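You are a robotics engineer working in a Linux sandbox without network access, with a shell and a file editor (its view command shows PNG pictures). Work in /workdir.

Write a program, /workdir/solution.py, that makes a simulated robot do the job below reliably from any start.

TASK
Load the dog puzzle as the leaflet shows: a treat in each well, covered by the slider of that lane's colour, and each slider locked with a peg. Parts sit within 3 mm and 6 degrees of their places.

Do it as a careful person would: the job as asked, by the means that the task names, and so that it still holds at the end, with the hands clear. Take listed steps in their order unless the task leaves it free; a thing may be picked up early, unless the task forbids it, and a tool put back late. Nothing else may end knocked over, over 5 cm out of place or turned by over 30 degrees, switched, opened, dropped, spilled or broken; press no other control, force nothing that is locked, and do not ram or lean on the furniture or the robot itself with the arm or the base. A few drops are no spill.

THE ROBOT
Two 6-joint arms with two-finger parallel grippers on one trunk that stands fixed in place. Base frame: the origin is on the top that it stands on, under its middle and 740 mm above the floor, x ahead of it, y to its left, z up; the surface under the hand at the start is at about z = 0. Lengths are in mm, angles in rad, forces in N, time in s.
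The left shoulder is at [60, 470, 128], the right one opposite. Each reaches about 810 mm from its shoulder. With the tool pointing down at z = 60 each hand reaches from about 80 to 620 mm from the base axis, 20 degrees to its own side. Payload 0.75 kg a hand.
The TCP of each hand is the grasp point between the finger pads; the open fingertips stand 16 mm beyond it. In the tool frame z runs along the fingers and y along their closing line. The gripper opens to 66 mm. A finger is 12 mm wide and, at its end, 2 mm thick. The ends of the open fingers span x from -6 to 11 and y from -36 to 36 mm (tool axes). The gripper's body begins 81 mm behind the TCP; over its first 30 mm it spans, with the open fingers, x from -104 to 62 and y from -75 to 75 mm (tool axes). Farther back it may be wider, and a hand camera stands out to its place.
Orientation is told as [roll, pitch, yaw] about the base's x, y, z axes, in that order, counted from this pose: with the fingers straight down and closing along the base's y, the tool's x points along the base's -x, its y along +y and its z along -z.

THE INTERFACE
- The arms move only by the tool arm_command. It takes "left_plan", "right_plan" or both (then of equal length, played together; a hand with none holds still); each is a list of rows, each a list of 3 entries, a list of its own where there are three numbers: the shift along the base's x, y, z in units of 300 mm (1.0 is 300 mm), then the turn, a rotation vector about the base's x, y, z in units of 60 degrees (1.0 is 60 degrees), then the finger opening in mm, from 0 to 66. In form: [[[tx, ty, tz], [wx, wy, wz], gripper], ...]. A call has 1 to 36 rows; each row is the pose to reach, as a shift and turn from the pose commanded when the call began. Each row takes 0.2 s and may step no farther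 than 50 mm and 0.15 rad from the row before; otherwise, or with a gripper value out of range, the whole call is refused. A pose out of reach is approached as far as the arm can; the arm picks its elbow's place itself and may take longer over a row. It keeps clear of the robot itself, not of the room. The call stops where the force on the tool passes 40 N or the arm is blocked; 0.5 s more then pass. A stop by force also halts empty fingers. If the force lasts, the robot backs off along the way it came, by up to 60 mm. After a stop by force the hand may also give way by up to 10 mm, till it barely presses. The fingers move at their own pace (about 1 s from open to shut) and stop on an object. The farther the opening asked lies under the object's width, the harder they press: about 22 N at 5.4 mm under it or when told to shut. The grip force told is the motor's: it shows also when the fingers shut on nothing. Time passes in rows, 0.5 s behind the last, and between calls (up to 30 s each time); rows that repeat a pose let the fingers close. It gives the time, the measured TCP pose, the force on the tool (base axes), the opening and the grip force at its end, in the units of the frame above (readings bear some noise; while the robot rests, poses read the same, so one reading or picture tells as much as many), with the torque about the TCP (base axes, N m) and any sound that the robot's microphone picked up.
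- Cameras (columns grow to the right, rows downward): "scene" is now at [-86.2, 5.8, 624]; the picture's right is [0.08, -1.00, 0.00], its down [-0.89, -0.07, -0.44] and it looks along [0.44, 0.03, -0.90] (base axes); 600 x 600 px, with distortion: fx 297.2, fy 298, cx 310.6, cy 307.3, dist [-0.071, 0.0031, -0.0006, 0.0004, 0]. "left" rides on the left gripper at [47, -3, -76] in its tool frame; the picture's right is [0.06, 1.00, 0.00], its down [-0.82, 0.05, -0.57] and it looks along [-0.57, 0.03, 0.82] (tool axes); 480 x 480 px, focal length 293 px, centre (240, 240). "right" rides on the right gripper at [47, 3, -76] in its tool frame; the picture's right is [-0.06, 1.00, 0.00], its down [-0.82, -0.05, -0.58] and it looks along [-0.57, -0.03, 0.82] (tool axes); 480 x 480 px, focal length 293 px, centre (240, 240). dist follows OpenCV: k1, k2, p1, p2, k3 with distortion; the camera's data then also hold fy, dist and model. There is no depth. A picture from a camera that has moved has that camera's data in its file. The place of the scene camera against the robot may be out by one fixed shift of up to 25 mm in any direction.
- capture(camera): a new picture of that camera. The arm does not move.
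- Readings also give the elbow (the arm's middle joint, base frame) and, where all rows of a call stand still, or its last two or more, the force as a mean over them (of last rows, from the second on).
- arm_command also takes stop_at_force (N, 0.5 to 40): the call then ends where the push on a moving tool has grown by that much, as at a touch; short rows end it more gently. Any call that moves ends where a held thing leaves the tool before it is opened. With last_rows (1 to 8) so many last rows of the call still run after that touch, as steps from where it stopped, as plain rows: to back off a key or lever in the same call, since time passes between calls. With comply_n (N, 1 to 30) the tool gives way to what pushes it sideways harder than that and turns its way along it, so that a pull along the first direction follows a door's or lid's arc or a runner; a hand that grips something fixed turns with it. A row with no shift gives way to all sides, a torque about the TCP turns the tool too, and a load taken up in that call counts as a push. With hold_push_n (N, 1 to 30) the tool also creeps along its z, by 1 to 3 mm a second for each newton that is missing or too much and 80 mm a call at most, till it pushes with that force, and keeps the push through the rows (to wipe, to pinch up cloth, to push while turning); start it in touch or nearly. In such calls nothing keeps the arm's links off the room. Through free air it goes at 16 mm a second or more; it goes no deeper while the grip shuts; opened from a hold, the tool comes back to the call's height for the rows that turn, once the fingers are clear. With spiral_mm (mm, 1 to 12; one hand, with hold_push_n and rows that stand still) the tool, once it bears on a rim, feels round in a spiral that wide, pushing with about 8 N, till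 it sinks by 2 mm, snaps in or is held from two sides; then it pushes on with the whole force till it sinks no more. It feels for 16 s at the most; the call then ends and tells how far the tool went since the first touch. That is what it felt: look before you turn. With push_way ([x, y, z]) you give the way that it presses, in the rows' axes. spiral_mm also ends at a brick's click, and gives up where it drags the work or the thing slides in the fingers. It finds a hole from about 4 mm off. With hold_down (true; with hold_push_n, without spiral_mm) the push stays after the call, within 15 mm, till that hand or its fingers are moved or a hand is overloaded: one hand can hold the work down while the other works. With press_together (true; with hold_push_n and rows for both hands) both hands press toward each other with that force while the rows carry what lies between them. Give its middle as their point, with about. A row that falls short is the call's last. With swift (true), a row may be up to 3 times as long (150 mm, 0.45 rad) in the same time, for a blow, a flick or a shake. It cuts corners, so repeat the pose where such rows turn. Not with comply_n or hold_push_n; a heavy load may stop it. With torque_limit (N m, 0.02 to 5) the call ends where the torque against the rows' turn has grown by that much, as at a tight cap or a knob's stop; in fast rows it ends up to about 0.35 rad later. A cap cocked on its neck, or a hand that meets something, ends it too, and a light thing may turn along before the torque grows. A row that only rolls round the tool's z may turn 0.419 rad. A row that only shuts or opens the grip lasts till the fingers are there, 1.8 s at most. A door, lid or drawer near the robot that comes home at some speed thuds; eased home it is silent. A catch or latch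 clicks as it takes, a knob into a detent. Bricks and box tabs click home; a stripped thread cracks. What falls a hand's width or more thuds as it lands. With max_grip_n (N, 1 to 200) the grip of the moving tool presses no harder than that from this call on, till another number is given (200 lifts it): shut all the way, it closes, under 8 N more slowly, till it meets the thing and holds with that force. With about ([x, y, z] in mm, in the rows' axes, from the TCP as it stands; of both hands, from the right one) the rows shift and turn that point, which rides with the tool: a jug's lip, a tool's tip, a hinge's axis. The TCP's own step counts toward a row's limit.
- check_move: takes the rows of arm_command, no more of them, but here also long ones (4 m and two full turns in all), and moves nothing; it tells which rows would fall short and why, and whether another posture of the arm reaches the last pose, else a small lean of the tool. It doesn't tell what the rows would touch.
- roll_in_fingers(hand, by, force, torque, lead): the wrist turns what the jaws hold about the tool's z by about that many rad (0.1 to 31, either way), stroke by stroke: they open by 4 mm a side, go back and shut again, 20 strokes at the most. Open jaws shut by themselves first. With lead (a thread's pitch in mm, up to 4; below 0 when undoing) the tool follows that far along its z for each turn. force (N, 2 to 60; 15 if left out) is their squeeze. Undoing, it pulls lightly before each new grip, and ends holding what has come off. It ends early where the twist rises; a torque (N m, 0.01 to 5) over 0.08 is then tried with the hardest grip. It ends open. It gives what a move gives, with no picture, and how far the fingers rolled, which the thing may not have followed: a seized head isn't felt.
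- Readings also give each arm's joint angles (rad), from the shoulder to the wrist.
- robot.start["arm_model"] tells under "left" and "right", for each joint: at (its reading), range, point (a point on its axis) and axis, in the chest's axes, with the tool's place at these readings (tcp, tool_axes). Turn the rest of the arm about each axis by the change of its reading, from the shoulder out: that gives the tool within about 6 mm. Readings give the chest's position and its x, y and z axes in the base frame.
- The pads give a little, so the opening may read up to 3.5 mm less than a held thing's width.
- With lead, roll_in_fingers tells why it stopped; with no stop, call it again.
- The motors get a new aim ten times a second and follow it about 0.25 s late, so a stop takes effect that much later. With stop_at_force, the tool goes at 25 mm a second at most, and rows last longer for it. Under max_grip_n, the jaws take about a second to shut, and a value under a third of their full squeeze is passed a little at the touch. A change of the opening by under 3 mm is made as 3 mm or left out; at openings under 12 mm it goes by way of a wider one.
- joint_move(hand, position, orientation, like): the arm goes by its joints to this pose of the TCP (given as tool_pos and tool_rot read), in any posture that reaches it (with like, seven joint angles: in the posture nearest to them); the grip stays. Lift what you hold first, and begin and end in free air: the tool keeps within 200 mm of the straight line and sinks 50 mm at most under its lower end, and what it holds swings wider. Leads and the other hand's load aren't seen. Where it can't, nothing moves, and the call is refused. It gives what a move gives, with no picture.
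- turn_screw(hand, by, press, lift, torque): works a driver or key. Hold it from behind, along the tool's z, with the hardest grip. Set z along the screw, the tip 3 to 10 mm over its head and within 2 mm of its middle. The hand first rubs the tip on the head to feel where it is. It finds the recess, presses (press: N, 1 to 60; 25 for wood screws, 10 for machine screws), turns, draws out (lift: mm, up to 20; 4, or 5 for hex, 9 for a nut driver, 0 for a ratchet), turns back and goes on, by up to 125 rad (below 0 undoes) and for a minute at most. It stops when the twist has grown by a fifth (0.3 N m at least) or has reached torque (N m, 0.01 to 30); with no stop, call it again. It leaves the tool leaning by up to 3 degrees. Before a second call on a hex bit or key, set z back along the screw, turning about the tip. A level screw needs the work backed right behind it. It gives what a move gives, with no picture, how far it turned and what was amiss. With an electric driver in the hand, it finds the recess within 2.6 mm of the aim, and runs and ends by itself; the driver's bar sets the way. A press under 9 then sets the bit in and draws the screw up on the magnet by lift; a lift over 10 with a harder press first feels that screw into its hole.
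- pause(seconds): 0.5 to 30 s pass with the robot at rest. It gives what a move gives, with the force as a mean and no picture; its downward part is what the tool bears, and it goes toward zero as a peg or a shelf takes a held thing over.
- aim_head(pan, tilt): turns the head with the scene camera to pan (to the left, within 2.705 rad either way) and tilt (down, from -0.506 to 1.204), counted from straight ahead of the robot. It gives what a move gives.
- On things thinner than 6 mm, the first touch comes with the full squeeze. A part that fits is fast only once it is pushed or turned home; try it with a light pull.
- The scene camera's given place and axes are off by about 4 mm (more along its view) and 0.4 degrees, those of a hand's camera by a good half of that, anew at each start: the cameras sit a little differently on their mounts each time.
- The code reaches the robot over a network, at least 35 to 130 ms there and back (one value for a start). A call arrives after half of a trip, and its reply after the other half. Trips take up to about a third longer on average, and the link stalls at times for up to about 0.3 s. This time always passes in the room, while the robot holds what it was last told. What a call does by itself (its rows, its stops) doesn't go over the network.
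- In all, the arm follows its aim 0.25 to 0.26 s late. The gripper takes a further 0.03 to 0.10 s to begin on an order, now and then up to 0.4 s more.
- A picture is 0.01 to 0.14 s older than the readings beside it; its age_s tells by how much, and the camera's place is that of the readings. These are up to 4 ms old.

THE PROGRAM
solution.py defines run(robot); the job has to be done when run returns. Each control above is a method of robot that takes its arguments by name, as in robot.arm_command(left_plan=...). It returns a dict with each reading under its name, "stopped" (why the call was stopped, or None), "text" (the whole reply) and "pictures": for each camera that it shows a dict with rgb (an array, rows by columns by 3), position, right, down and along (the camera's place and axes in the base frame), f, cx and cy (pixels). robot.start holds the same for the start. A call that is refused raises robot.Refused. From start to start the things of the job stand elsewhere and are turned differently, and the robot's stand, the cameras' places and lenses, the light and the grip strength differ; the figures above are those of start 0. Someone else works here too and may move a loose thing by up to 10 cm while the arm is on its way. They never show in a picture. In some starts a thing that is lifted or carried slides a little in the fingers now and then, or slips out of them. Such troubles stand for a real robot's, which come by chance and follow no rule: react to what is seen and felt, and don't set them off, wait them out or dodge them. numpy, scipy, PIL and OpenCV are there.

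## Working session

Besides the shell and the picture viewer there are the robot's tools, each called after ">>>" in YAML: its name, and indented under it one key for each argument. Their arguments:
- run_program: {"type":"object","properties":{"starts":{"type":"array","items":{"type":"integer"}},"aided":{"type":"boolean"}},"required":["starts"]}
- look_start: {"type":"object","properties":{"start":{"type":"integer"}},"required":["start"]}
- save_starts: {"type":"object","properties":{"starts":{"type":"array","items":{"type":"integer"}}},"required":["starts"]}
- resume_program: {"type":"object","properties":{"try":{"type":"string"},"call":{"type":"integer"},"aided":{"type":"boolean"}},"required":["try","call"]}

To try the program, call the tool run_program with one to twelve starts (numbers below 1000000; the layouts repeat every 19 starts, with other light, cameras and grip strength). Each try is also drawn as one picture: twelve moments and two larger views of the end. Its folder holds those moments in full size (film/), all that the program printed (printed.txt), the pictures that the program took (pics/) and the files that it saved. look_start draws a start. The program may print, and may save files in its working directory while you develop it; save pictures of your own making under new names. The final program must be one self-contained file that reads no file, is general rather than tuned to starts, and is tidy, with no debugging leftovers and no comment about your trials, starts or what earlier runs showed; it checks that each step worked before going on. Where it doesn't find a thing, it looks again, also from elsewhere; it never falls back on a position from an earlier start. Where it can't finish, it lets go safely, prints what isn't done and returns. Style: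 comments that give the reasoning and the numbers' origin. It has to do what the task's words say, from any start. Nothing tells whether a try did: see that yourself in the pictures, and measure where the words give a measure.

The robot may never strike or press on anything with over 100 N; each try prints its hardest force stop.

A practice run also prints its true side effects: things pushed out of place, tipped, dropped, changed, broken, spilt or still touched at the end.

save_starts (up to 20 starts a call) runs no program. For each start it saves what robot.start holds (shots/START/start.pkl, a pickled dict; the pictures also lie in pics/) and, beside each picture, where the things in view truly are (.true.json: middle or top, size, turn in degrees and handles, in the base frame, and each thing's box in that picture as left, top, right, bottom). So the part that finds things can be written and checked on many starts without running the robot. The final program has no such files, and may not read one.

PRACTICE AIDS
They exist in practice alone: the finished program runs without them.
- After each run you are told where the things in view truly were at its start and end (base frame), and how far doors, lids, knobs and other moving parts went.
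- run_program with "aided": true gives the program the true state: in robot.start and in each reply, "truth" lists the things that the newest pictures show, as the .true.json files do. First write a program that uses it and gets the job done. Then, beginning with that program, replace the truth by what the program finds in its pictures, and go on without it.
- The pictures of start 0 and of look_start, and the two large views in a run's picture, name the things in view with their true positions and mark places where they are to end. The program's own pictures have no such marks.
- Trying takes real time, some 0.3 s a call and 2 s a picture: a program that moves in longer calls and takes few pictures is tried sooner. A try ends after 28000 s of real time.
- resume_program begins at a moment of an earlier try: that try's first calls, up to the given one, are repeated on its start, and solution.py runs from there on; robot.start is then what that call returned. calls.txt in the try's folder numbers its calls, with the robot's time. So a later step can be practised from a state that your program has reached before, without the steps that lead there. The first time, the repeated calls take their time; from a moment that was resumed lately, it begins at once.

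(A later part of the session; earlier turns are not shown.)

```bash
cd /workdir && ls && cat src/a_geometry.py src/b_vision.py
```

```text
__pycache__
an1.pkl
an1.py
an2.py
an3.py
an4.py
an5.py
an6.py
ba.pkl
ba1.py
ba2.py
ba3.py
devlib.py
mont.py
pics
plot.py
reach.py
runs
shots
solution.py
src
start0
t1.py
t2.py
v
vdev.py
"""Load the dog puzzle as its leaflet shows: treats, then sliders, then pegs.

The parts fit with about 1 mm of play, while the arms' readings are off by
millimetres and degrees.  So everything is measured with the hand cameras, by
fitting the outline of a known shape to the picture.  The board doubles as the
calibration target for the joints' zero errors.

Lengths are in mm, angles in rad.  A pose is a 4 x 4 matrix, in the base frame
unless its name or comment says otherwise.
"""
import itertools

import cv2
import numpy as np
from scipy.optimize import least_squares
from scipy.spatial.transform import Rotation

# --------------------------------------------------------------------------
# The things, as measured in close pictures
# --------------------------------------------------------------------------
# Board frame: origin under its middle, x across the lanes from red to blue,
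# y along the lanes from the paw prints to the wells.
BOARD_X, BOARD_Y = 125.0, 80.0              # half sizes
LANES = {"red": -78.0, "yellow": 0.0, "blue": 78.0}
FLOOR_Z, RAIL_Z, LIP_Z = 34.3, 41.5, 48.0   # lane floor, rails between lanes, lips
LANE_HALF, LIP_GAP = 29.1, 20.9             # half widths of a lane and between its lips
FRONT_Y, LIP_Y, BACK_Y = -72.0, 10.1, 66.1  # lane's near end, start of the lips, far end
WELL_Y, WELL_R, WELL_Z = 37.1, 16.8, 12.0   # WELL_Z is its bottom
HOLE_Y, HOLE_R, HOLE_Z = 0.1, 7.05, 8.0
# A paw print is five ellipses: x, y, half axes.
PAW = [(0, -52.2, 11.0, 9.0), (6.26, -31.2, 4.8, 6.5), (-6.26, -31.2, 4.8, 6.5),
       (16.37, -40.4, 4.4, 5.6), (-16.37, -40.4, 4.4, 5.6)]

# Each part's frame has its origin in the middle of its underside.
TREAT_SIZE, DISH_Z = 17.0, 4.0              # a cube; it rests this high in the dish
DISC_R, DISC_H, KNOB_R, SLIDER_H = 28.0, 6.5, 9.0, 33.0
SHAFT_R, BALL_R, BALL_X, BALL_Z = 6.0, 8.0, 6.0, 64.0    # the peg: a shaft under two balls
BLOCK_X, BLOCK_Y, BLOCK_H = 95.0, 25.0, 22.0             # the pegs' stand: half sizes, height
BLOCK_SLOTS, BLOCK_PEG_Z = (-65.0, 0.0, 65.0), 5.0

FINGERTIP = 16.0                            # beyond the TCP
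TOOL_DOWN = np.diag([-1.0, 1.0, -1.0])      # the tool's axes at zero roll, pitch and yaw
UP = np.array([0.0, 0.0, 1.0])
deg = np.radians


# --------------------------------------------------------------------------
# Poses
# --------------------------------------------------------------------------
def rot_y(a):
    c, s = np.cos(a), np.sin(a)
    return np.array([[c, 0, s], [0, 1, 0], [-s, 0, c]])


def rot_z(a):
    c, s = np.cos(a), np.sin(a)
    return np.array([[c, -s, 0], [s, c, 0], [0, 0, 1]])


def rot(vector):
    return Rotation.from_rotvec(vector).as_matrix()


def rot_vector(matrix):
    return Rotation.from_matrix(matrix).as_rotvec()


def frame(place=(0, 0, 0), axes=np.eye(3)):
    pose = np.eye(4)
    pose[:3, :3], pose[:3, 3] = axes, place
    return pose


def upright(x, y, z, yaw=0.0):
    return frame((x, y, z), rot_z(yaw))


def inverse(pose):
    return frame(-pose[:3, :3].T @ pose[:3, 3], pose[:3, :3].T)


def at(pose, points):
    """Points given in the pose's frame, in the frame that the pose is given in."""
    return np.asarray(points, float) @ pose[:3, :3].T + pose[:3, 3]


def raised(pose, height):
    return frame((0, 0, height)) @ pose


def yaw_of(pose):
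    return np.arctan2(pose[1, 0], pose[0, 0])


def tilt_of(pose):
    return np.arccos(np.clip(pose[2, 2], -1, 1))


def gap(pose, other):
    """Level distance between the origins of two poses."""
    return np.linalg.norm((pose - other)[:2, 3])


def wrap(angle, period=2 * np.pi):
    return (angle + period / 2) % period - period / 2


def unit(vectors):
    return vectors / np.maximum(np.linalg.norm(vectors, axis=-1, keepdims=True), 1e-12)


def between(first, second, share):
    turn = rot_vector(second[:3, :3] @ first[:3, :3].T)
    return frame(first[:3, 3] + share * (second - first)[:3, 3], rot(share * turn) @ first[:3, :3])


def steps_between(first, second, length, angle):
    """How many steps of at most this length and angle lead from one pose to the other."""
    turn = np.linalg.norm(rot_vector(second[:3, :3] @ first[:3, :3].T))
    shift = np.linalg.norm((second - first)[:3, 3])
    return max(1, int(np.ceil(max(shift / length, turn / angle))))


# --------------------------------------------------------------------------
# Pictures
# --------------------------------------------------------------------------
# Colours are compared as logarithms, so that shadows and exposure drop out.
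# These weights on log (R, G, B) fall when a line leaves the named surface.
CONTRAST = {name: np.array(weights, float) for name, weights in {
    "red": (0.8, -0.5, -0.3), "yellow": (0.4, 0.4, -0.8), "blue": (-0.6, -0.1, 0.7),
    "wood": (1.6, -1.2, -0.4), "dark": (-0.33, -0.33, -0.33), "light": (0.4, 0.4, 0.4),
    "bone": (0.0, 0.0, 0.9), "liver": (0.7, -1.0, -0.15), "finger": (-0.1, -0.8, -0.1)}.items()}
TABLE_CHROMA = np.array([-0.17, -0.22])     # log R/G and log B/G of the green top


def sample(image, pixels):
    """Bilinear values of an image at an (n, m, 2) array of pixels."""
    pixels = pixels.astype(np.float32)
    return cv2.remap(image, pixels[..., 0], pixels[..., 1], cv2.INTER_LINEAR,
                     borderMode=cv2.BORDER_REPLICATE)


def hull_of(pixels):
    return cv2.convexHull(np.clip(pixels, -5000, 5000).astype(np.float32), returnPoints=False)[:, 0]


def camera_pose(picture):
    axes = np.column_stack([picture["right"], picture["down"], picture["along"]])
    return frame(picture["position"], Rotation.from_matrix(axes).as_matrix())


class View:
    """A picture with the pose of its camera and a mask of what blocks the sight."""

    def __init__(self, picture, pose):
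        self.rgb = cv2.GaussianBlur(np.asarray(picture["rgb"], np.float32), (0, 0), 0.7)
        self.log = np.log(self.rgb + 10)    # the 10 keeps the grain of black pixels small
        self.pose = pose
        self.focal = np.array([picture["f"], picture.get("fy", picture["f"])])
        self.centre = np.array([picture["cx"], picture["cy"]]) - 0.5
        self.dist = np.asarray(picture.get("dist", np.zeros(5)), float)
        self.blocked = np.zeros(self.rgb.shape[:2], np.uint8)

    def project(self, points):
        local = (np.asarray(points, float) - self.pose[:3, 3]) @ self.pose[:3, :3]
        xy = np.clip(local[..., :2] / np.maximum(local[..., 2:], 1.0), -2, 2)
        x, y = xy[..., 0], xy[..., 1]
        k1, k2, p1, p2, k3 = self.dist
        rr = x * x + y * y
        radial = 1 + rr * (k1 + rr * (k2 + rr * k3))
        bent = np.stack([x * radial + 2 * p1 * x * y + p2 * (rr + 2 * x * x),
                         y * radial + p1 * (rr + 2 * y * y) + 2 * p2 * x * y], -1)
        return bent * self.focal + self.centre

    def covered(self, bodies, pose, margin):
        """Mask of the pixels that these convex bodies cover, and a margin round them."""
        mask = np.zeros_like(self.blocked)
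        for body in bodies:
            pixels = self.project(at(pose, body))
            cv2.fillConvexPoly(mask, np.rint(pixels[hull_of(pixels)]).astype(np.int32), 1)
        return cv2.dilate(mask, np.ones((2 * margin + 1,) * 2, np.uint8))

    def shows(self, pixels, mask=None):
        mask = self.blocked if mask is None else mask | self.blocked
        size = np.array(mask.shape[::-1])
        index = np.clip(np.rint(pixels).astype(int), 0, size - 1)
        inside = np.all((pixels > 3) & (pixels < size - 4), axis=-1)
        return inside & (mask[index[..., 1], index[..., 0]] == 0)


# --------------------------------------------------------------------------
# Shapes.  outline(view, pose) gives points on the visible edges (base frame),
# the edges' outward normals in the picture and the contrast to be expected.
# --------------------------------------------------------------------------
def ring(radius, z):
    angles = np.arange(48) * 2 * np.pi / 48
    return np.column_stack([radius * np.cos(angles), radius * np.sin(angles), np.full(48, z)])


def ball(middle, radius):
    return np.vstack([ring(radius * np.cos(a), radius * np.sin(a))
                      for a in np.linspace(-1.5, 1.5, 17)]) + middle


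def rod(radius, low, high, bevel):
    return np.vstack([ring(radius - bevel, low), ring(radius, low + bevel),
                      ring(radius, high - bevel), ring(radius - bevel, high)])


class Solid:
    """A part of one colour, made of convex bodies (clouds of surface points)."""

    def __init__(self, colour, bodies):
        self.colour, self.bodies = colour, bodies

    def outline(self, view, pose):
        clouds = [at(pose, body) for body in self.bodies]
        images = [view.project(cloud) for cloud in clouds]
        hulls = [hull_of(image) for image in images]
        points, normals = [], []
        for k, (cloud, image, hull) in enumerate(zip(clouds, images, hulls)):
            loop = np.r_[hull, hull[0]]
            sides = np.diff(image[loop], axis=0)
            way = np.r_[0, np.cumsum(np.linalg.norm(sides, axis=1))]
            marks = np.linspace(0, way[-1], int(np.clip(way[-1] / 3, 16, 140)), endpoint=False)
            side = np.searchsorted(way, marks, side="right") - 1
            here = np.column_stack([np.interp(marks, way, cloud[loop, i]) for i in range(3)])
            pixels = view.project(here)
            normal = unit(sides[side][:, ::-1] * [1, -1])
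            normal *= np.sign(np.sum(normal * (pixels - image.mean(0)), axis=1))[:, None]
            free = np.ones(len(here), bool)
            for j in set(range(len(hulls))) - {k}:
                polygon = images[j][hulls[j]].astype(np.float32)
                free &= [cv2.pointPolygonTest(polygon, tuple(p), True) < -1.5 for p in pixels]
            points.append(here[free])
            normals.append(normal[free])
        points = np.vstack(points)
        return points, np.vstack(normals), np.tile(CONTRAST[self.colour], (len(points), 1))


class Edges:
    """A shape given by sample points on its sharp edges."""

    def __init__(self):
        self.rows = []

    def line(self, start, end, outward, contrast, count, drop=0.0):
        """Where the face under the edge is in sight, its foot, `drop` lower, is the edge seen."""
        start, end = np.array(start, float), np.array(end, float)
        for share in np.linspace(0.12, 0.88, count):
            self.rows.append(np.r_[start + share * (end - start), unit(end - start), outward,
                                   CONTRAST[contrast], drop])

    def ellipse(self, x, y, z, a, b, contrast, count):
        for angle in np.arange(count) * 2 * np.pi / count:
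            c, s = np.cos(angle), np.sin(angle)
            self.rows.append(np.r_[x + a * c, y + b * s, z, unit(np.array([-a * s, b * c, 0])),
                                   c, s, 0, CONTRAST[contrast], 0])

    def in_sight(self, points, eye):
        return np.ones(len(points), bool)

    def outline(self, view, pose):
        points, tangents, outward, contrast, drop = np.split(np.array(self.rows), [3, 6, 9, 12], axis=1)
        eye = at(inverse(pose), view.pose[:3, 3])
        facing = np.sum((eye - points) * outward, axis=1, keepdims=True) > 0
        points = points - facing * drop * UP
        pixels = view.project(at(pose, points))
        along = view.project(at(pose, points + 0.1 * tangents)) - pixels
        away = view.project(at(pose, points + 0.1 * outward)) - pixels
        normals = unit(along[:, ::-1] * [1, -1])
        normals *= np.sign(np.sum(normals * away, axis=1))[:, None]
        seen = self.in_sight(points, eye)
        return at(pose, points[seen]), normals[seen], contrast[seen]


class Board(Edges):
    def __init__(self):
        super().__init__()
        lip = LIP_Z - RAIL_Z
        for colour, x in LANES.items():
            for dx, y, a, b in PAW:
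                self.ellipse(x + dx, y, FLOOR_Z, a, b, colour, 8 if dx else 14)
            self.ellipse(x, HOLE_Y, FLOOR_Z, HOLE_R, HOLE_R, "dark", 16)
            self.ellipse(x, WELL_Y, FLOOR_Z, WELL_R, WELL_R, "dark", 20)
            self.line((x - LANE_HALF, FRONT_Y, RAIL_Z), (x + LANE_HALF, FRONT_Y, RAIL_Z), (0, 1, 0), "light", 7)
            for s in (-1, 1):
                rail, edge = x + s * LANE_HALF, x + s * LIP_GAP
                end = x + s * 39 if s * x <= 0 else s * BOARD_X     # to the lip's middle or the board's end
                self.line((rail, FRONT_Y, RAIL_Z), (rail, LIP_Y - 6, RAIL_Z), (-s, 0, 0), "light", 9)
                self.line((edge, LIP_Y, LIP_Z), (edge, BACK_Y, LIP_Z), (-s, 0, 0), "dark", 7, lip)
                self.line((edge, LIP_Y, LIP_Z), (end, LIP_Y, LIP_Z), (0, -1, 0), "dark", 5, lip)
                self.line((edge, BACK_Y, LIP_Z), (end, BACK_Y, LIP_Z), (0, 1, 0), "dark", 5)
        for y, z in ((BOARD_Y, LIP_Z), (-BOARD_Y, RAIL_Z)):
            self.line((-BOARD_X - 30, y, z), (BOARD_X + 30, y, z), (0, np.sign(y), 0), "wood", 26, z)
        for s in (-1, 1):
            x = s * BOARD_X
            self.line((x, -BOARD_Y, RAIL_Z), (x, LIP_Y, RAIL_Z), (s, 0, 0), "wood", 10, RAIL_Z)
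            self.line((x, LIP_Y, LIP_Z), (x, BOARD_Y, LIP_Z), (s, 0, 0), "wood", 8, LIP_Z)

    @staticmethod
    def height(points):
        """Height of the board's top over these places (board frame); 0 beside it."""
        x, y = points[..., 0], points[..., 1]
        across = np.min([np.abs(x - lane) for lane in LANES.values()], axis=0)
        top = np.where((across > LANE_HALF) | (y < FRONT_Y), RAIL_Z, FLOOR_Z)
        top = np.where((y > BACK_Y) | ((y > LIP_Y) & (across > LIP_GAP)), LIP_Z, top)
        return np.where((np.abs(x) < BOARD_X) & (np.abs(y) < BOARD_Y), top, 0.0)

    def in_sight(self, points, eye):
        rays = (eye - points) / np.maximum(eye[2] - points[:, 2:], 1.0)
        on_the_way = points + np.array([2.0, 6.5, 10.0, 13.0])[:, None, None] * rays
        return np.all(on_the_way[..., 2] > self.height(on_the_way) - 0.5, axis=0)


def finger_corners(side, opening):
    """Corners of one finger's outline as its camera sees it, in the tool frame:
    the tip's far and near corner, and points up the far and the near edge."""
    y = opening / 2
    return np.array([(-1.3, y, FINGERTIP), (9.0, y, FINGERTIP),
                     (-18.1, y + 4.6, -30.0), (14.2, y + 11.5, -10.0)]) * [1, side, 1]


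class Fingers(Edges):
    def __init__(self, opening):
        super().__init__()
        self.bodies = []
        for side in (-1, 1):
            far, near, up_far, up_near = finger_corners(side, opening)
            self.line(far, up_far, (0, -side, 0), "finger", 20)
            self.line(far, near, (0, -side, 0), "finger", 8)
            self.line(near, up_near, (0.3, 0, 1), "finger", 20)
            # Above its pointed end the finger widens into a carriage that fills that side.
            top, elbow = far + 1.7 * (up_far - far), near + 1.9 * (up_near - near)
            wide = [0, side * 80.0, 0]
            self.bodies += [np.array([far, near, elbow, top]), np.array([elbow, top, top + wide, elbow + wide])]


BOARD = Board()
CORNER = 2.0                                # rounding of the treat's edges
TREAT = Solid("liver", [np.vstack([
    ball(np.array(signs) * (TREAT_SIZE / 2 - CORNER) + UP * TREAT_SIZE / 2, CORNER)[::5]
    for signs in itertools.product((-1, 1), repeat=3)])])
SLIDERS = {colour: Solid(colour, [rod(DISC_R, 0, DISC_H, 1.0), rod(KNOB_R - 1, DISC_H, SLIDER_H - 3, 0),
                                  rod(KNOB_R, SLIDER_H - 6, SLIDER_H, 1.0)]) for colour in LANES}
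PEG = Solid("bone", [ball((-BALL_X, 0, BALL_Z), BALL_R), ball((BALL_X, 0, BALL_Z), BALL_R),
                     rod(SHAFT_R, 0, BALL_Z, 0.8)])


# --------------------------------------------------------------------------
# Fitting a shape to a picture
# --------------------------------------------------------------------------
EDGE_STEP, EDGE_FULL = 0.1, 0.35            # falls of log colour: the least that counts, and a clear one
EDGE_SIGMA = 0.8                            # px; wider than the scatter, as neighbours err alike


def best_shift(view, pixels, normals, contrast, reach):
    """The shift in the picture, up to `reach` px, that lays the outline on most edges."""
    pick = np.unique(np.linspace(0, len(pixels) - 1, 240).astype(int))
    pixels, normals, contrast = pixels[pick], normals[pick], contrast[pick]
    steps = np.arange(-(reach // 2), reach // 2 + 1) * 2.0
    shifts = np.array(list(itertools.product(steps, steps)))
    moved = pixels + shifts[:, None]
    fall = sample(view.log, moved - 2.5 * normals) - sample(view.log, moved + 2.5 * normals)
    score = np.clip(np.sum(fall * contrast, axis=2), -EDGE_FULL / 2, EDGE_FULL).sum(axis=1)
    return shifts[np.argmax(score)]


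def find_edges(view, pixels, normals, contrast, reach):
    """For each outline point: how far along its normal the edge lies, and whether there is one."""
    offsets = np.arange(-reach - 3, reach + 3.1, 0.5)
    line = pixels[:, None] + normals[:, None] * offsets[:, None]
    level = np.sum(sample(view.log, line) * contrast[:, None], axis=2)
    fall = (level[:, :-6] - level[:, 6:])[:, 3:-3]
    nearness = np.exp(-0.5 * (offsets[6:-6] / reach) ** 2)
    index = np.argmax(fall * nearness, axis=1)
    rows = np.arange(len(pixels))
    found = fall[rows, index] > EDGE_STEP
    # The logarithm draws an edge toward its darker side, so its exact place is
    # taken from the plain colours: the middle of their change across it.
    colours = sample(view.rgb, line)[rows[:, None], index[:, None] + np.arange(13)]
    change = np.diff(colours, axis=1)
    slope = np.maximum(np.sum(change * (colours[:, -2] - colours[:, 1])[:, None], axis=2), 0)
    weight = np.maximum(slope - 0.4 * slope.max(axis=1, keepdims=True), 0) + 1e-9
    fine = weight @ (np.arange(12) * 0.5 - 2.75) / weight.sum(axis=1)
    return offsets[index + 6] + fine, found


def fit(view, shape, guess, sigma, search=0, axes=np.eye(3), mask=None, pivot=(0, 0, 0)):
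    """The pose near `guess` at which the shape's outline lies on the picture's edges.

    sigma tells how far the guess may be off: three shifts along and three turns
    about `axes`, the turns about `pivot` (shape's frame).  search is how many px
    the outline may be off.  Gives the pose and the share of the visible outline
    that found its edge, which is 0 where too little is in sight.
    """
    middle, sigma = at(guess, pivot), np.array(sigma, float)

    def moved(twist):
        turn = rot(axes @ twist[3:])
        return frame(middle + axes @ twist[:3] - turn @ middle, turn) @ guess

    twist, share = np.zeros(6), 0.0
    for reach in (6, 5, 4, 3, 2, 2):
        pose = moved(twist)
        points, normals, contrast = shape.outline(view, pose)
        pixels = view.project(points)
        seen = view.shows(pixels, mask)
        if seen.sum() < 12:
            return guess, 0.0
        points, normals, contrast, pixels = points[seen], normals[seen], contrast[seen], pixels[seen]
        shift = best_shift(view, pixels, normals, contrast, search) if search else np.zeros(2)
        search = 0
        offsets, found = find_edges(view, pixels + shift, normals, contrast, reach)
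        offsets += normals @ shift
        local = at(inverse(pose), points)
        slopes = np.column_stack([
            np.sum((view.project(at(moved(twist + step), local)) - pixels) * normals, axis=1) / 1e-3
            for step in np.diag(sigma) * 1e-3])
        step, left = np.zeros(6), offsets - normals @ shift
        for _ in range(5):                  # least squares that lets outliers go (Cauchy weights)
            weight = found / (1 + (left / (reach / 3)) ** 2) / EDGE_SIGMA ** 2
            step = np.linalg.solve((slopes.T * weight) @ slopes + np.eye(6),
                                   (slopes.T * weight) @ offsets - twist / sigma)
            left = offsets - slopes @ step
        twist = twist + step * sigma
        share = np.mean(found & (np.abs(left) < 1.0))
    return moved(twist), share
```

```bash
cd /workdir && cat src/c_find.py vdev.py devlib.py solution.py t2.py
```

```text
# --------------------------------------------------------------------------
# Finding things from afar: the picture is laid flat on a level plane, where
# sizes are in mm, and searched with templates of the things' colours.
# --------------------------------------------------------------------------
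CELL = 3.0
MAP_X, MAP_Y = np.meshgrid(np.arange(-90, 700, CELL), np.arange(-660, 661, CELL), indexing="ij")


def ramp(values, low, high):
    return np.clip((values - low) / (high - low), 0, 1)


def flat_map(view, z):
    """How much each cell of the plane at height z looks like each material (0 to 1)."""
    pixels = view.project(np.dstack([MAP_X, MAP_Y, np.full_like(MAP_X, z)]))
    red, green, blue = cv2.split(sample(view.log, pixels))
    seen = view.shows(pixels)
    u, v = red - green, blue - green
    table = seen & (u < -0.03) & (v < -0.03) & (green > 3.8)
    level = 4.7
    if table.sum() > 500:                   # the top's known green takes out the camera's colour cast
        u = u - np.median(u[table]) + TABLE_CHROMA[0]
        v = v - np.median(v[table]) + TABLE_CHROMA[1]
        level = np.median(green[table])
    # Typical (u, v): wood (0.28, -0.4), treat (0.43, -0.4), red (1.2, -0.15),
    # yellow (0.27, -1.4), blue (-0.6, 0.6), white (0.03, -0.1).
    looks = {"red": ramp(u, 0.6, 0.9), "yellow": ramp(-v, 0.7, 1.0) * ramp(u, -0.15, 0) * ramp(-u, -0.7, -0.5),
             "blue": ramp(v - u, 0.35, 0.7), "warm": ramp(u, 0.08, 0.2),
             "white": ramp(blue - level, -0.15, 0.2) * ramp(-np.hypot(u - 0.02, v + 0.1), -0.22, -0.12)}
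    looks["wood"] = looks["warm"] * ramp(-v, 0.18, 0.28) * (1 - looks["red"]) * (1 - looks["yellow"])
    looks["liver"] = ramp(u, 0.15, 0.32) * ramp(-u, -0.85, -0.65) * ramp(level - green, -0.1, 0.25) * (1 - looks["yellow"])
    return {name: (look * seen).astype(np.float32) for name, look in looks.items()}


def template(size, yaw, region):
    """A filter that averages over region(x, y), for a thing turned by yaw."""
    steps = np.arange(-int(size / CELL), int(size / CELL) + 1) * CELL
    x, y = np.meshgrid(steps, steps, indexing="ij")
    c, s = np.cos(yaw), np.sin(yaw)
    inside = region(c * x + s * y, c * y - s * x).astype(np.float32)
    return inside / inside.sum()


def oblong(half_x, half_y, rim=12.0):
    """Regions for template(): a rectangle, and a rim round it."""
    def beyond(x, y):
        return np.maximum(np.abs(x) - half_x, np.abs(y) - half_y)
    return (lambda x, y: beyond(x, y) < 0), (lambda x, y: np.abs(beyond(x, y) - 4 - rim / 2) < rim / 2)


def circle(radius, inner, outer):
    return (lambda x, y: np.hypot(x, y) < radius), (lambda x, y: (np.hypot(x, y) > inner) & (np.hypot(x, y) < outer))


def match(look, size, yaw, regions):
    """Mean of a look over the first region less its mean over the second, at every cell."""
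    weights = template(size, yaw, regions[0]) - template(size, yaw, regions[1])
    return cv2.filter2D(look, -1, weights, borderType=cv2.BORDER_CONSTANT)


def peaks(scores, yaws, z, least, spacing):
    """Poses at the local maxima of a stack of score maps (one for each yaw), best first."""
    best, found = np.max(scores, axis=0), []
    while best.max() > least and len(found) < 8:
        cell = np.unravel_index(np.argmax(best), best.shape)
        x, y = MAP_X[cell], MAP_Y[cell]
        found.append(upright(x, y, z, yaws[np.argmax([score[cell] for score in scores])]))
        best = np.where(np.hypot(MAP_X - x, MAP_Y - y) < spacing, 0, best)
    return found


def spot_board(view):
    """The board: a wooden oblong whose paw prints tell which way round it lies."""
    looks = flat_map(view, FLOOR_Z)
    body = np.maximum(looks["warm"], looks["blue"])
    yaws, scores = deg(np.arange(0, 360, 6)), []
    for yaw in yaws:
        score = match(body, 185, yaw, oblong(BOARD_X, BOARD_Y))
        for colour, lane in LANES.items():
            paw = template(185, yaw, lambda x, y: np.hypot(x - lane, y + 43) < 20)
            score += 0.5 * cv2.filter2D(looks[colour], -1, paw, borderType=cv2.BORDER_CONSTANT)
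        scores.append(score)
    for guess in peaks(scores, yaws, 0.0, 0.7, 100)[:2]:
        pose, share = fit(view, BOARD, guess, (10, 10, 15, 0.01, 0.01, 0.06), search=4)
        if share > 0.4:
            return [pose]
    return []


def spot_sliders(view, colour):
    """A disc of that colour; a paw print has under a third of its area."""
    score = match(flat_map(view, DISC_H)[colour], 50, 0, circle(DISC_R - 3, DISC_R + 7, DISC_R + 17))
    return peaks([score], [0.0], 0.0, 0.5, 60)


def spot_treats(view):
    """Small brown spots that stand free."""
    looks = flat_map(view, DISH_Z + TREAT_SIZE / 2)
    spot, around = circle(8, 19, 27)
    score = (cv2.filter2D(looks["liver"], -1, template(30, 0, spot))
             - 2 * cv2.filter2D(looks["warm"], -1, template(30, 0, around)))
    return peaks([score], [0.0], DISH_Z, 0.35, 25)


def spot_block(view):
    """The pegs' stand: a narrow wooden oblong; the pegs show as white on it."""
    wood = flat_map(view, 0.7 * BLOCK_H)["wood"]
    yaws = deg(np.arange(0, 180, 4))
    scores = [match(wood, 125, yaw, oblong(BLOCK_X, BLOCK_Y + 3)) for yaw in yaws]
    return peaks(scores, yaws, 0.0, 0.45, 80)


import glob,pickle,json
exec(''.join(open(f).read() for f in sorted(glob.glob('/workdir/src/*.py'))))
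np.set_printoptions(suppress=True,precision=2,linewidth=170)
def tool_read(r,h): return frame(r[h+'_tool_pos'],Rotation.from_euler('xyz',r[h+'_tool_rot']).as_matrix()@TOOL_DOWN)
def overlay(view,items,scale=2,mask=None,flip=True,crop=None):
    im=cv2.resize(view.rgb.clip(0,255).astype(np.uint8),None,fx=scale,fy=scale,interpolation=cv2.INTER_CUBIC)
    m=view.blocked if mask is None else view.blocked|mask
    cs,_=cv2.findContours(cv2.resize(m,None,fx=scale,fy=scale,interpolation=cv2.INTER_NEAREST),cv2.RETR_LIST,cv2.CHAIN_APPROX_SIMPLE); cv2.drawContours(im,cs,-1,(255,0,255),1)
    for shape,T in items:
        X,n,c=shape.outline(view,T); u=view.project(X); ok=view.shows(u)
        if not ok.any(): continue
        o,f=find_edges(view,u[ok],n[ok],c[ok],2)
        for p,g in zip(u[ok],f&(abs(o)<1)): cv2.circle(im,tuple(((p+.5)*scale-.5).round().astype(int).tolist()),1,(0,255,255) if g else (255,0,0),-1)
    if crop is not None:
        c,r=crop; x,y=np.clip(c,r,im.shape[0]/scale-r).astype(int); im=im[(y-r)*scale:(y+r)*scale,(x-r)*scale:(x+r)*scale]
    return np.ascontiguousarray(im[::-1,::-1] if flip else im)
def show(ims,cols,f='/workdir/v/m.png',size=None):
    if size: ims=[cv2.resize(i,(size,size),interpolation=cv2.INTER_AREA) for i in ims]
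    ims=list(ims)+[np.zeros_like(ims[0])]*(-len(ims)%cols)
    cv2.imwrite(f,np.vstack([np.hstack(ims[i:i+cols]) for i in range(0,len(ims),cols)])[...,::-1])
import numpy as np, pickle
from scipy.spatial.transform import Rotation as Rot
R0=np.diag([-1.,1,-1])
def rpy(r): return Rot.from_euler('xyz',r).as_matrix()@R0
def Rz(d): return Rot.from_euler('z',d,degrees=True).as_matrix()
def Ry(d): return Rot.from_euler('y',d,degrees=True).as_matrix()
def Rx(d): return Rot.from_euler('x',d,degrees=True).as_matrix()
class Dev:
    def __init__(s,robot):
        s.r=robot; s.last=robot.start; s.log=[('start',None,robot.start)]
        s.cmd={h:(np.array(robot.start[h+'_tool_pos']),rpy(robot.start[h+'_tool_rot'])) for h in('left','right')}
        s.grip={'left':66,'right':66}
    def pose(s,h): return np.array(s.last[h+'_tool_pos']),rpy(s.last[h+'_tool_rot'])
    def go(s,h,p=None,R=None,g=None,step=40,hold=1,**kw):
        p0,Rc=s.cmd[h]
        p=p0 if p is None else np.array(p,float); R=Rc if R is None else R
        if g is not None: s.grip[h]=g
        sh=np.array([60,470 if h=='left' else -470,128.])
        rr=np.linalg.norm(p-200*R[:,2]-sh)
        if rr>590: print('SKIP reach',rr); return None
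        w=Rot.from_matrix(R@Rc.T).as_rotvec(); d=p-p0
        n=int(max(1,np.ceil(np.linalg.norm(d)/step),np.ceil(np.linalg.norm(w)/0.14)))
        rows=[[list(d*k/n/300),list(w*k/n/np.radians(60)),s.grip[h]] for k in list(range(1,n+1))+[n]*hold]
        s.last=s.r.arm_command(**{h+'_plan':rows},**kw); s.cmd[h]=(p,R)
        pm,Rm=s.pose(h)
        s.log.append(('go',(h,p,R),s.last))
        if s.last['stopped'] or np.linalg.norm(pm-p)>25: print('RESYNC',s.last['text']); s.cmd[h]=(pm,Rm)
        print(h,'cmd',p.round(1),'meas-cmd',(pm-p).round(1),np.degrees(Rot.from_matrix(Rm@R.T).as_rotvec()).round(2),'F',s.last[h+'_contact_force'],'w',s.last[h+'_grip_width'],'stop',s.last['stopped'],'t',s.last['time'],'reach %.0f'%rr)
        return s.last
    def cap(s,c):
        r=s.r.capture(camera=c); s.log.append(('cap',c,r,s.last)); return r
    def save(s): pickle.dump(s.log,open('log.pkl','wb'))

CAMP=np.array([47,0,-76.]); CAMA=np.array([-0.57,0,0.82])
def lookat(t,dist,R):
    return np.array(t)-R@(CAMP+dist*CAMA)

class Kin:
    def __init__(s,start,h):
        m=start['arm_model'][h]; k=[0,1,3,4,5,6]
        s.q0=np.array(m['at'])[k]; s.pt=np.array(m['point'])[k]+[0,0,128]; s.ax=np.array(m['axis'])[k]
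        s.ax/=np.linalg.norm(s.ax,axis=1)[:,None]
        s.p0=np.array(m['tcp'])+[0,0,128]; s.R0=Rot.from_matrix(np.array(m['tool_axes']).T).as_matrix()
    def fk(s,q):
        R=np.eye(3);t=np.zeros(3);A=[];P=[]
        for j in range(6):
            A.append(R@s.ax[j]);P.append(R@s.pt[j]+t)
            r=Rot.from_rotvec(s.ax[j]*(q[j]-s.q0[j])).as_matrix()
            t=R@(s.pt[j]-r@s.pt[j])+t;R=R@r
        p=R@s.p0+t;A=np.array(A)
        return p,R@s.R0,np.vstack([np.cross(A,p-np.array(P)).T,A.T])
    def ik(s,p,R,q):
        q=np.array(q,float)
        for _ in range(40):
            pp,RR,J=s.fk(q); e=np.r_[p-pp,Rot.from_matrix(R@RR.T).as_rotvec()]
            d=np.linalg.solve(J,e); q+=d*min(1,.3/abs(d).max()+1e-12) if abs(d).max()>0 else 0
            if abs(d).max()<1e-7: break
        return q
def qread(r,h): return np.array(r[h+'_joint angles'])[[0,1,3,4,5,6]]
import sys; sys.path.insert(0,'/workdir')
from devlib import *
def run(robot):
    D=Dev(robot); K=Kin(robot.start,'left')
    T={}
    for t in robot.start['truth']: T.setdefault(t['name'],[]).append(t)
    b=np.array(T['dog puzzle board'][0]['centre'])
    D.go('right',[250,-380,260],R0)
    for k,(off,R) in enumerate([([-10,-10,100],R0),([-60,30,100],Rz(-90)@R0)]):
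        D.go('left',b*[1,1,0]+off,R); D.cap('left')
        q0=K.ik(*D.cmd['left'],qread(D.last,'left'))
        seq=[1,2,3,4,5,6,5,4,3,2,1,0,-1,-2,-3,-4,-5,-6,-5,-4,-3,-2,-1,0,1,2,3,4,5,6,-6,6,0]
        for i,a in enumerate(seq):
            p,Rr,_=K.fk(q0+a*np.array([.004,.004,-.004,.006,.006,.006]))
            D.go('left',p,Rr,hold=1 if k==0 else 0)
            if k==0 or i%3==2: D.cap('left')
        D.last=robot.pause(seconds=3); D.log.append(('go',('left',)+D.cmd['left'],D.last)); D.cap('left')
    print(robot.check_move(left_plan=[[[-.3,-.3,0],[0,0,0],66],[[.3,-1.3,0],[0,0,0],66]]))
    print(robot.check_move(left_plan=[[[.1,0,0],[0,0,0],66]]))
    D.save()
from vdev import *
import sys,time,os
E=[]
for i in sorted(map(int,os.listdir('shots'))):
    d=pickle.load(open(f'shots/{i}/start.pkl','rb')); p=d['pictures']['scene']; v=View(p,camera_pose(p))
    T=json.load(open(f'shots/{i}/pics/000_scene.true.json'))['things']; get=lambda n:[t for t in T if t['name'].startswith(n)]
    t0=time.time(); b=spot_board(v); tb=get('dog')[0]
    if not b: print(i,'NO BOARD'); continue
    b=b[0]; e=b[:3,3]-np.r_[tb['centre'][:2],0]; v.pose=frame(-e)@v.pose
    s=f"{i} board err {e.round(0)} {np.degrees(wrap(yaw_of(b)-deg(tb['yaw']))):.1f}"
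    def cmp(n,F):
        out=[]
        for f in F:
            ds=[np.linalg.norm(f[:2,3]-t['centre'][:2]) for t in get(n)]
            out.append('%.0f'%min(ds) if min(ds)<20 else 'X(%.0f,%.0f)'%tuple(f[:2,3]))
        return ' '+n[:3]+':'+','.join(out)+(' MISS' if sum(o[0]!='X' for o in out)<len(get(n)) else '')
    for c in LANES: s+=cmp(c,spot_sliders(v,c))
    s+=cmp('liver',spot_treats(v)); bl=spot_block(v); s+=cmp('peg b',bl)
    if bl: s+=' %.0f'%np.degrees(wrap(yaw_of(bl[0])-deg(get('peg b')[0]['yaw']),np.pi))
    print(s,'%.1fs'%(time.time()-t0))
```

View /workdir/start0/pics/000_scene.png

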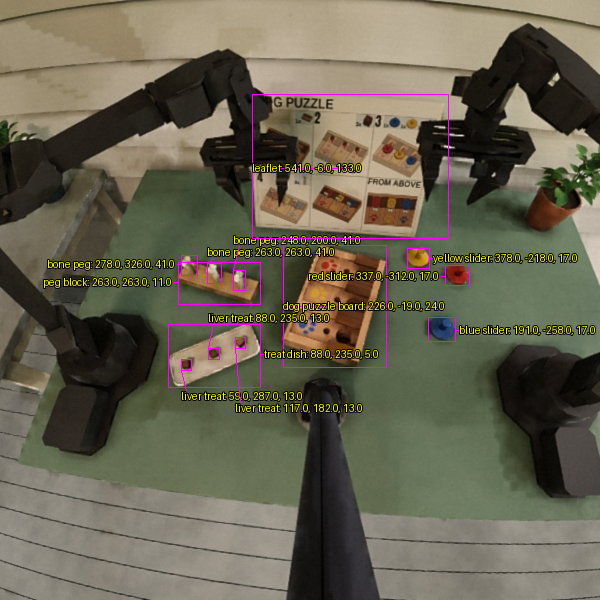

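```bash
cd /workdir && cat shots/0/pics/000_scene.true.json | head -c 5000; echo; python3 -c "
import pickle
d=pickle.load(open('shots/0/start.pkl','rb'))
for k,v in d.items():
    if k!='pictures': print(k, v if k!='text' else v[:300])
print({c:{k:v for k,v in p.items() if k!='rgb'} for c,p in d['pictures'].items()})
"; cat reach.py; ls runs/*
```

```text
{"time_s": 0.0, "things": [{"name": "dog puzzle board", "centre": [226.0, -19.0, 24.0], "size": [250.0, 160.0, 48.0], "yaw": 166.0, "tilt": 0, "foot_top_z": [0.0, 48.0], "box": [283, 245, 386, 367]}, {"name": "liver treat", "centre": [59.0, 287.0, 13.0], "size": [17.0, 17.0, 17.0], "yaw": -76.0, "tilt": 0, "foot_top_z": [4.0, 21.0], "box": [181, 359, 191, 370]}, {"name": "red slider", "centre": [337.0, -312.0, 17.0], "size": [56.0, 56.0, 33.0], "yaw": -132.0, "tilt": 0, "foot_top_z": [0.0, 33.0], "box": [445, 265, 469, 285]}, {"name": "bone peg", "centre": [278.0, 326.0, 41.0], "size": [28.0, 16.0, 72.0], "yaw": -14.0, "tilt": 0, "foot_top_z": [5.0, 77.0], "box": [181, 255, 197, 275]}, {"name": "liver treat", "centre": [88.0, 235.0, 13.0], "size": [17.0, 17.0, 17.0], "yaw": -56.0, "tilt": 0, "foot_top_z": [4.0, 21.0], "box": [208, 348, 219, 359]}, {"name": "yellow slider", "centre": [378.0, -218.0, 17.0], "size": [56.0, 56.0, 33.0], "yaw": 100.0, "tilt": 0, "foot_top_z": [0.0, 33.0], "box": [407, 248, 429, 268]}, {"name": "bone peg", "centre": [263.0, 263.0, 41.0], "size": [28.0, 16.0, 72.0], "yaw": -14.0, "tilt": 0, "foot_top_z": [5.0, 77.0], "box": [207, 263, 221, 283]}, {"name": "liver treat", "centre": [117.0, 182.0, 13.0], "size": [17.0, 17.0, 17.0], "yaw": -36.0, "tilt": 0, "foot_top_z": [4.0, 21.0], "box": [235, 337, 245, 348]}, {"name": "blue slider", "centre": [191.0, -258.0, 17.0], "size": [56.0, 56.0, 33.0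], "yaw": -20.0, "tilt": 0, "foot_top_z": [0.0, 33.0], "box": [428, 317, 455, 341]}, {"name": "bone peg", "centre": [248.0, 200.0, 41.0], "size": [28.0, 16.0, 72.0], "yaw": -14.0, "tilt": 0, "foot_top_z": [5.0, 77.0], "box": [233, 270, 245, 290]}, {"name": "peg block", "centre": [263.0, 263.0, 11.0], "size": [190.0, 50.0, 22.0], "yaw": -104.0, "tilt": 0, "foot_top_z": [0.0, 22.0], "box": [178, 262, 260, 304]}, {"name": "leaflet", "centre": [541.0, -6.0, 133.0], "size": [420.0, 193.0, 265.0], "yaw": -90.0, "tilt": 0, "foot_top_z": [0.0, 265.0], "box": [252, 94, 448, 238]}, {"name": "treat dish", "centre": [88.0, 235.0, 5.0], "size": [190.0, 75.0, 9.0], "yaw": -61.0, "tilt": 0, "foot_top_z": [0.0, 9.0], "box": [168, 324, 260, 387]}]}
stopped None
text time: 0.0
left_tool_pos: [324.1, 139.0, 225.4]
left_tool_rot: [0.012, 0.009, -0.005]
left_contact_force: [-0.1, 0.5, 0.0]
left_torque: [0.01, 0.0, 0.01]
left_grip_width: 65.9
left_grasp_force: 0.0
left_joint angles: [0.897, 0.232, 0.0, 1.276, 0.0, 1.649, 0.89]
left_elbow: [139.1, 370.8, 405.9]
right
time 0.0
left_tool_pos [324.1, 139.0, 225.4]
left_tool_rot [0.012, 0.009, -0.005]
left_contact_force [-0.1, 0.5, 0.0]
left_torque [0.01, 0.0, 0.01]
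left_grip_width 65.9
left_grasp_force 0.0
left_joint angles [0.897, 0.232, 0.0, 1.276, 0.0, 1.649, 0.89]
left_elbow [139.1, 370.8, 405.9]
right_tool_pos [303.5, -180.9, 279.4]
right_tool_rot [-0.012, 0.011, 0.003]
right_contact_force [-0.2, -0.5, -0.4]
right_torque [0.02, -0.03, 0.01]
right_grip_width 65.9
right_grasp_force 0.0
right_joint angles [0.871, 0.093, 0.0, 1.285, 0.0, 1.78, 0.866]
right_elbow [116.2, -404.1, 421.2]
chest position [0.1, 0.1, 128.1]
chest axes [[1.0, -0.0002, 0.0], [0.0002, 1.0, 0.0], [0.0, 0.0, 1.0]]
head pan, tilt [0.079, 1.11]
arm_model {'left': {'at': [0.89727, 0.23248, 0.0, 1.27514, 0.00017, 1.64934, 0.89082], 'range': [[-3.05433, 3.05433], [-1.81514, 1.22173], [0.0, 0.0], [0.03491, 3.10669], [-3.05433, 3.05433], [-1.8326, 2.19911], [-3.05433, 3.05433]], 'point': [[60.0, 470.0, -48.0], [60.0, 470.0, 0.0], [60.0, 470.0, 0.0], [139.2, 370.7, 278.3], [263.7, 214.7, 290.9], [326.0, 136.7, 297.2], [325.0, 137.9, 192.5]], 'axis': [[0.0, 0.0, -1.0], [0.7816, 0.6238, 0.0], [0.0, 0.0, 0.0], [0.7816, 0.6238, 0.0], [-0.6225, 0.7801, -0.0633], [0.7816, 0.6237, -0.0002], [0.0097, -0.0118, 0.9999]], 'slides': [False, False, False, False, False, False, False], 'tcp': [324.1, 139.0, 97.5], 'tool_axes': [[-0.9999, 0.0057, 0.009], [0.0058, 0.9999, 0.0117], [-0.0089, 0.0118, -0.9999]]}, 'right': {'at': [0.87127, 0.0918, 0.0, 1.28474, 0.00035, 1.78093, 0.86603], 'range': [[-3.05433, 3.05433], [-1.81514, 1.22173], [0.0, 0.0], [0.03491, 3.10669], [-3.05433, 3.05433], [-1.8326, 2.19911], [-3.05433, 3.05433]], 'point': [[60.0, -470.0, -48.0], [60.0, -470.0, 0.0], [60.0, -470.0, 0.0], [115.9, -403.6, 293.3], [242.2, -253.4, 331.9], [305.4, -178.4, 351.2], [304.3, -179.6, 246.5]], 'axis': [[0.0, 0.0, 1.0], [-0.7651, 0.6439, 0.0], [0.0, 0.0, 0.0], [-0.7651, 0.6439, 0.0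], [0.6317, 0.7507, 0.1931], [-0.7652, 0.6438, 0.0004], [-0.0105, -0.0118, -0.9999]], 'slides': [False, False, False, False, False, False, False], 'tcp': [303.4, -180.7, 151.5], 'tool_axes': [[-0.9999, -0.0044, 0.0097], [-0.0045, 0.9999, -0.0118], [-0.0097, -0.0118, -0.9999]]}}
{'scene': {'position': array([-86.2,   5.8, 624. ]), 'right': array([ 0.0778, -0.997 ,  0.    ]), 'down': array([-0.8929, -0.0697, -0.4448]), 'along': array([ 0.4434,  0.0346, -0.8956]), 'f': 297.2, 'cx': 310.6, 'cy': 307.3, 'fy': 298.0, 'dist': array([-0.071 ,  0.0031, -0.0006,  0.0004,  0.    ]), 'model': 'radial', 'age_s': 0.014}, 'right': {'position': array([ 256.9, -178.4,  355. ]), 'right': array([ 0.0565,  0.9983, -0.0139]), 'down': array([ 0.8217, -0.0386,  0.5686]), 'along': array([ 0.5671, -0.0436, -0.8225]), 'f': 293.4, 'cx': 240.0, 'cy': 240.0, 'age_s': 0.025}, 'left': {'position': array([278.3, 135.5, 301.8]), 'right': array([-0.0528,  0.9986,  0.0107]), 'down': array([0.8215, 0.0373, 0.569 ]), 'along': array([ 0.5677,  0.0387, -0.8223]), 'f': 293.4, 'cx': 240.0, 'cy': 240.0, 'age_s': 0.025}}
import json,numpy as np
from devlib import *
def lean(h,p,lim=585):
    sh=np.array([60,470 if h=='L' else -470,128.]); d=np.r_[(p-sh)[:2],0]; d/=np.linalg.norm(d)
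    for a in range(0,70):
        w=p+200*(np.cos(np.radians(a))*np.array([0,0,1])-np.sin(np.radians(a))*d)
        if np.linalg.norm(w-sh)<lim: return a
    return 99
for i in range(19):
    t=json.load(open(f'shots/{i}/pics/000_scene.true.json'))['things']
    b=[x for x in t if x['name'].startswith('dog')][0]; R=Rz(b['yaw']); c=np.r_[b['centre'][:2],0]
    P=lambda x,y,z:c+R@[x,y,z]
    f=lambda h,y,z:' '.join('%2d'%lean(h,P(k*78,y,z)) for k in(-1,0,1))
    sl=[np.array([x for x in t if x['name'].startswith(n)][0]['centre'])+[0,0,40] for n in('red','yel','blu')]
    print('%2d yaw%5d'%(i,b['yaw']),'treat L',f('L',37,70),'| peg L',f('L',0,125),'| slider R in',f('R',-26,85),'end',f('R',38,70),'| L in',f('L',-26,85),'end',f('L',38,70),'| pick R',[lean('R',s) for s in sl],'L',[lean('L',s) for s in sl])
runs/002_start6:
pics

runs/003_start8:
calls.txt
film
film.png
log.pkl
pics
printed.txt
solution.py

runs/004_start13:
calls.txt
film
film.png
log.pkl
pics
printed.txt
solution.py

runs/005_start18:
calls.txt
film
film.png
log.pkl
pics
printed.txt
solution.py
```

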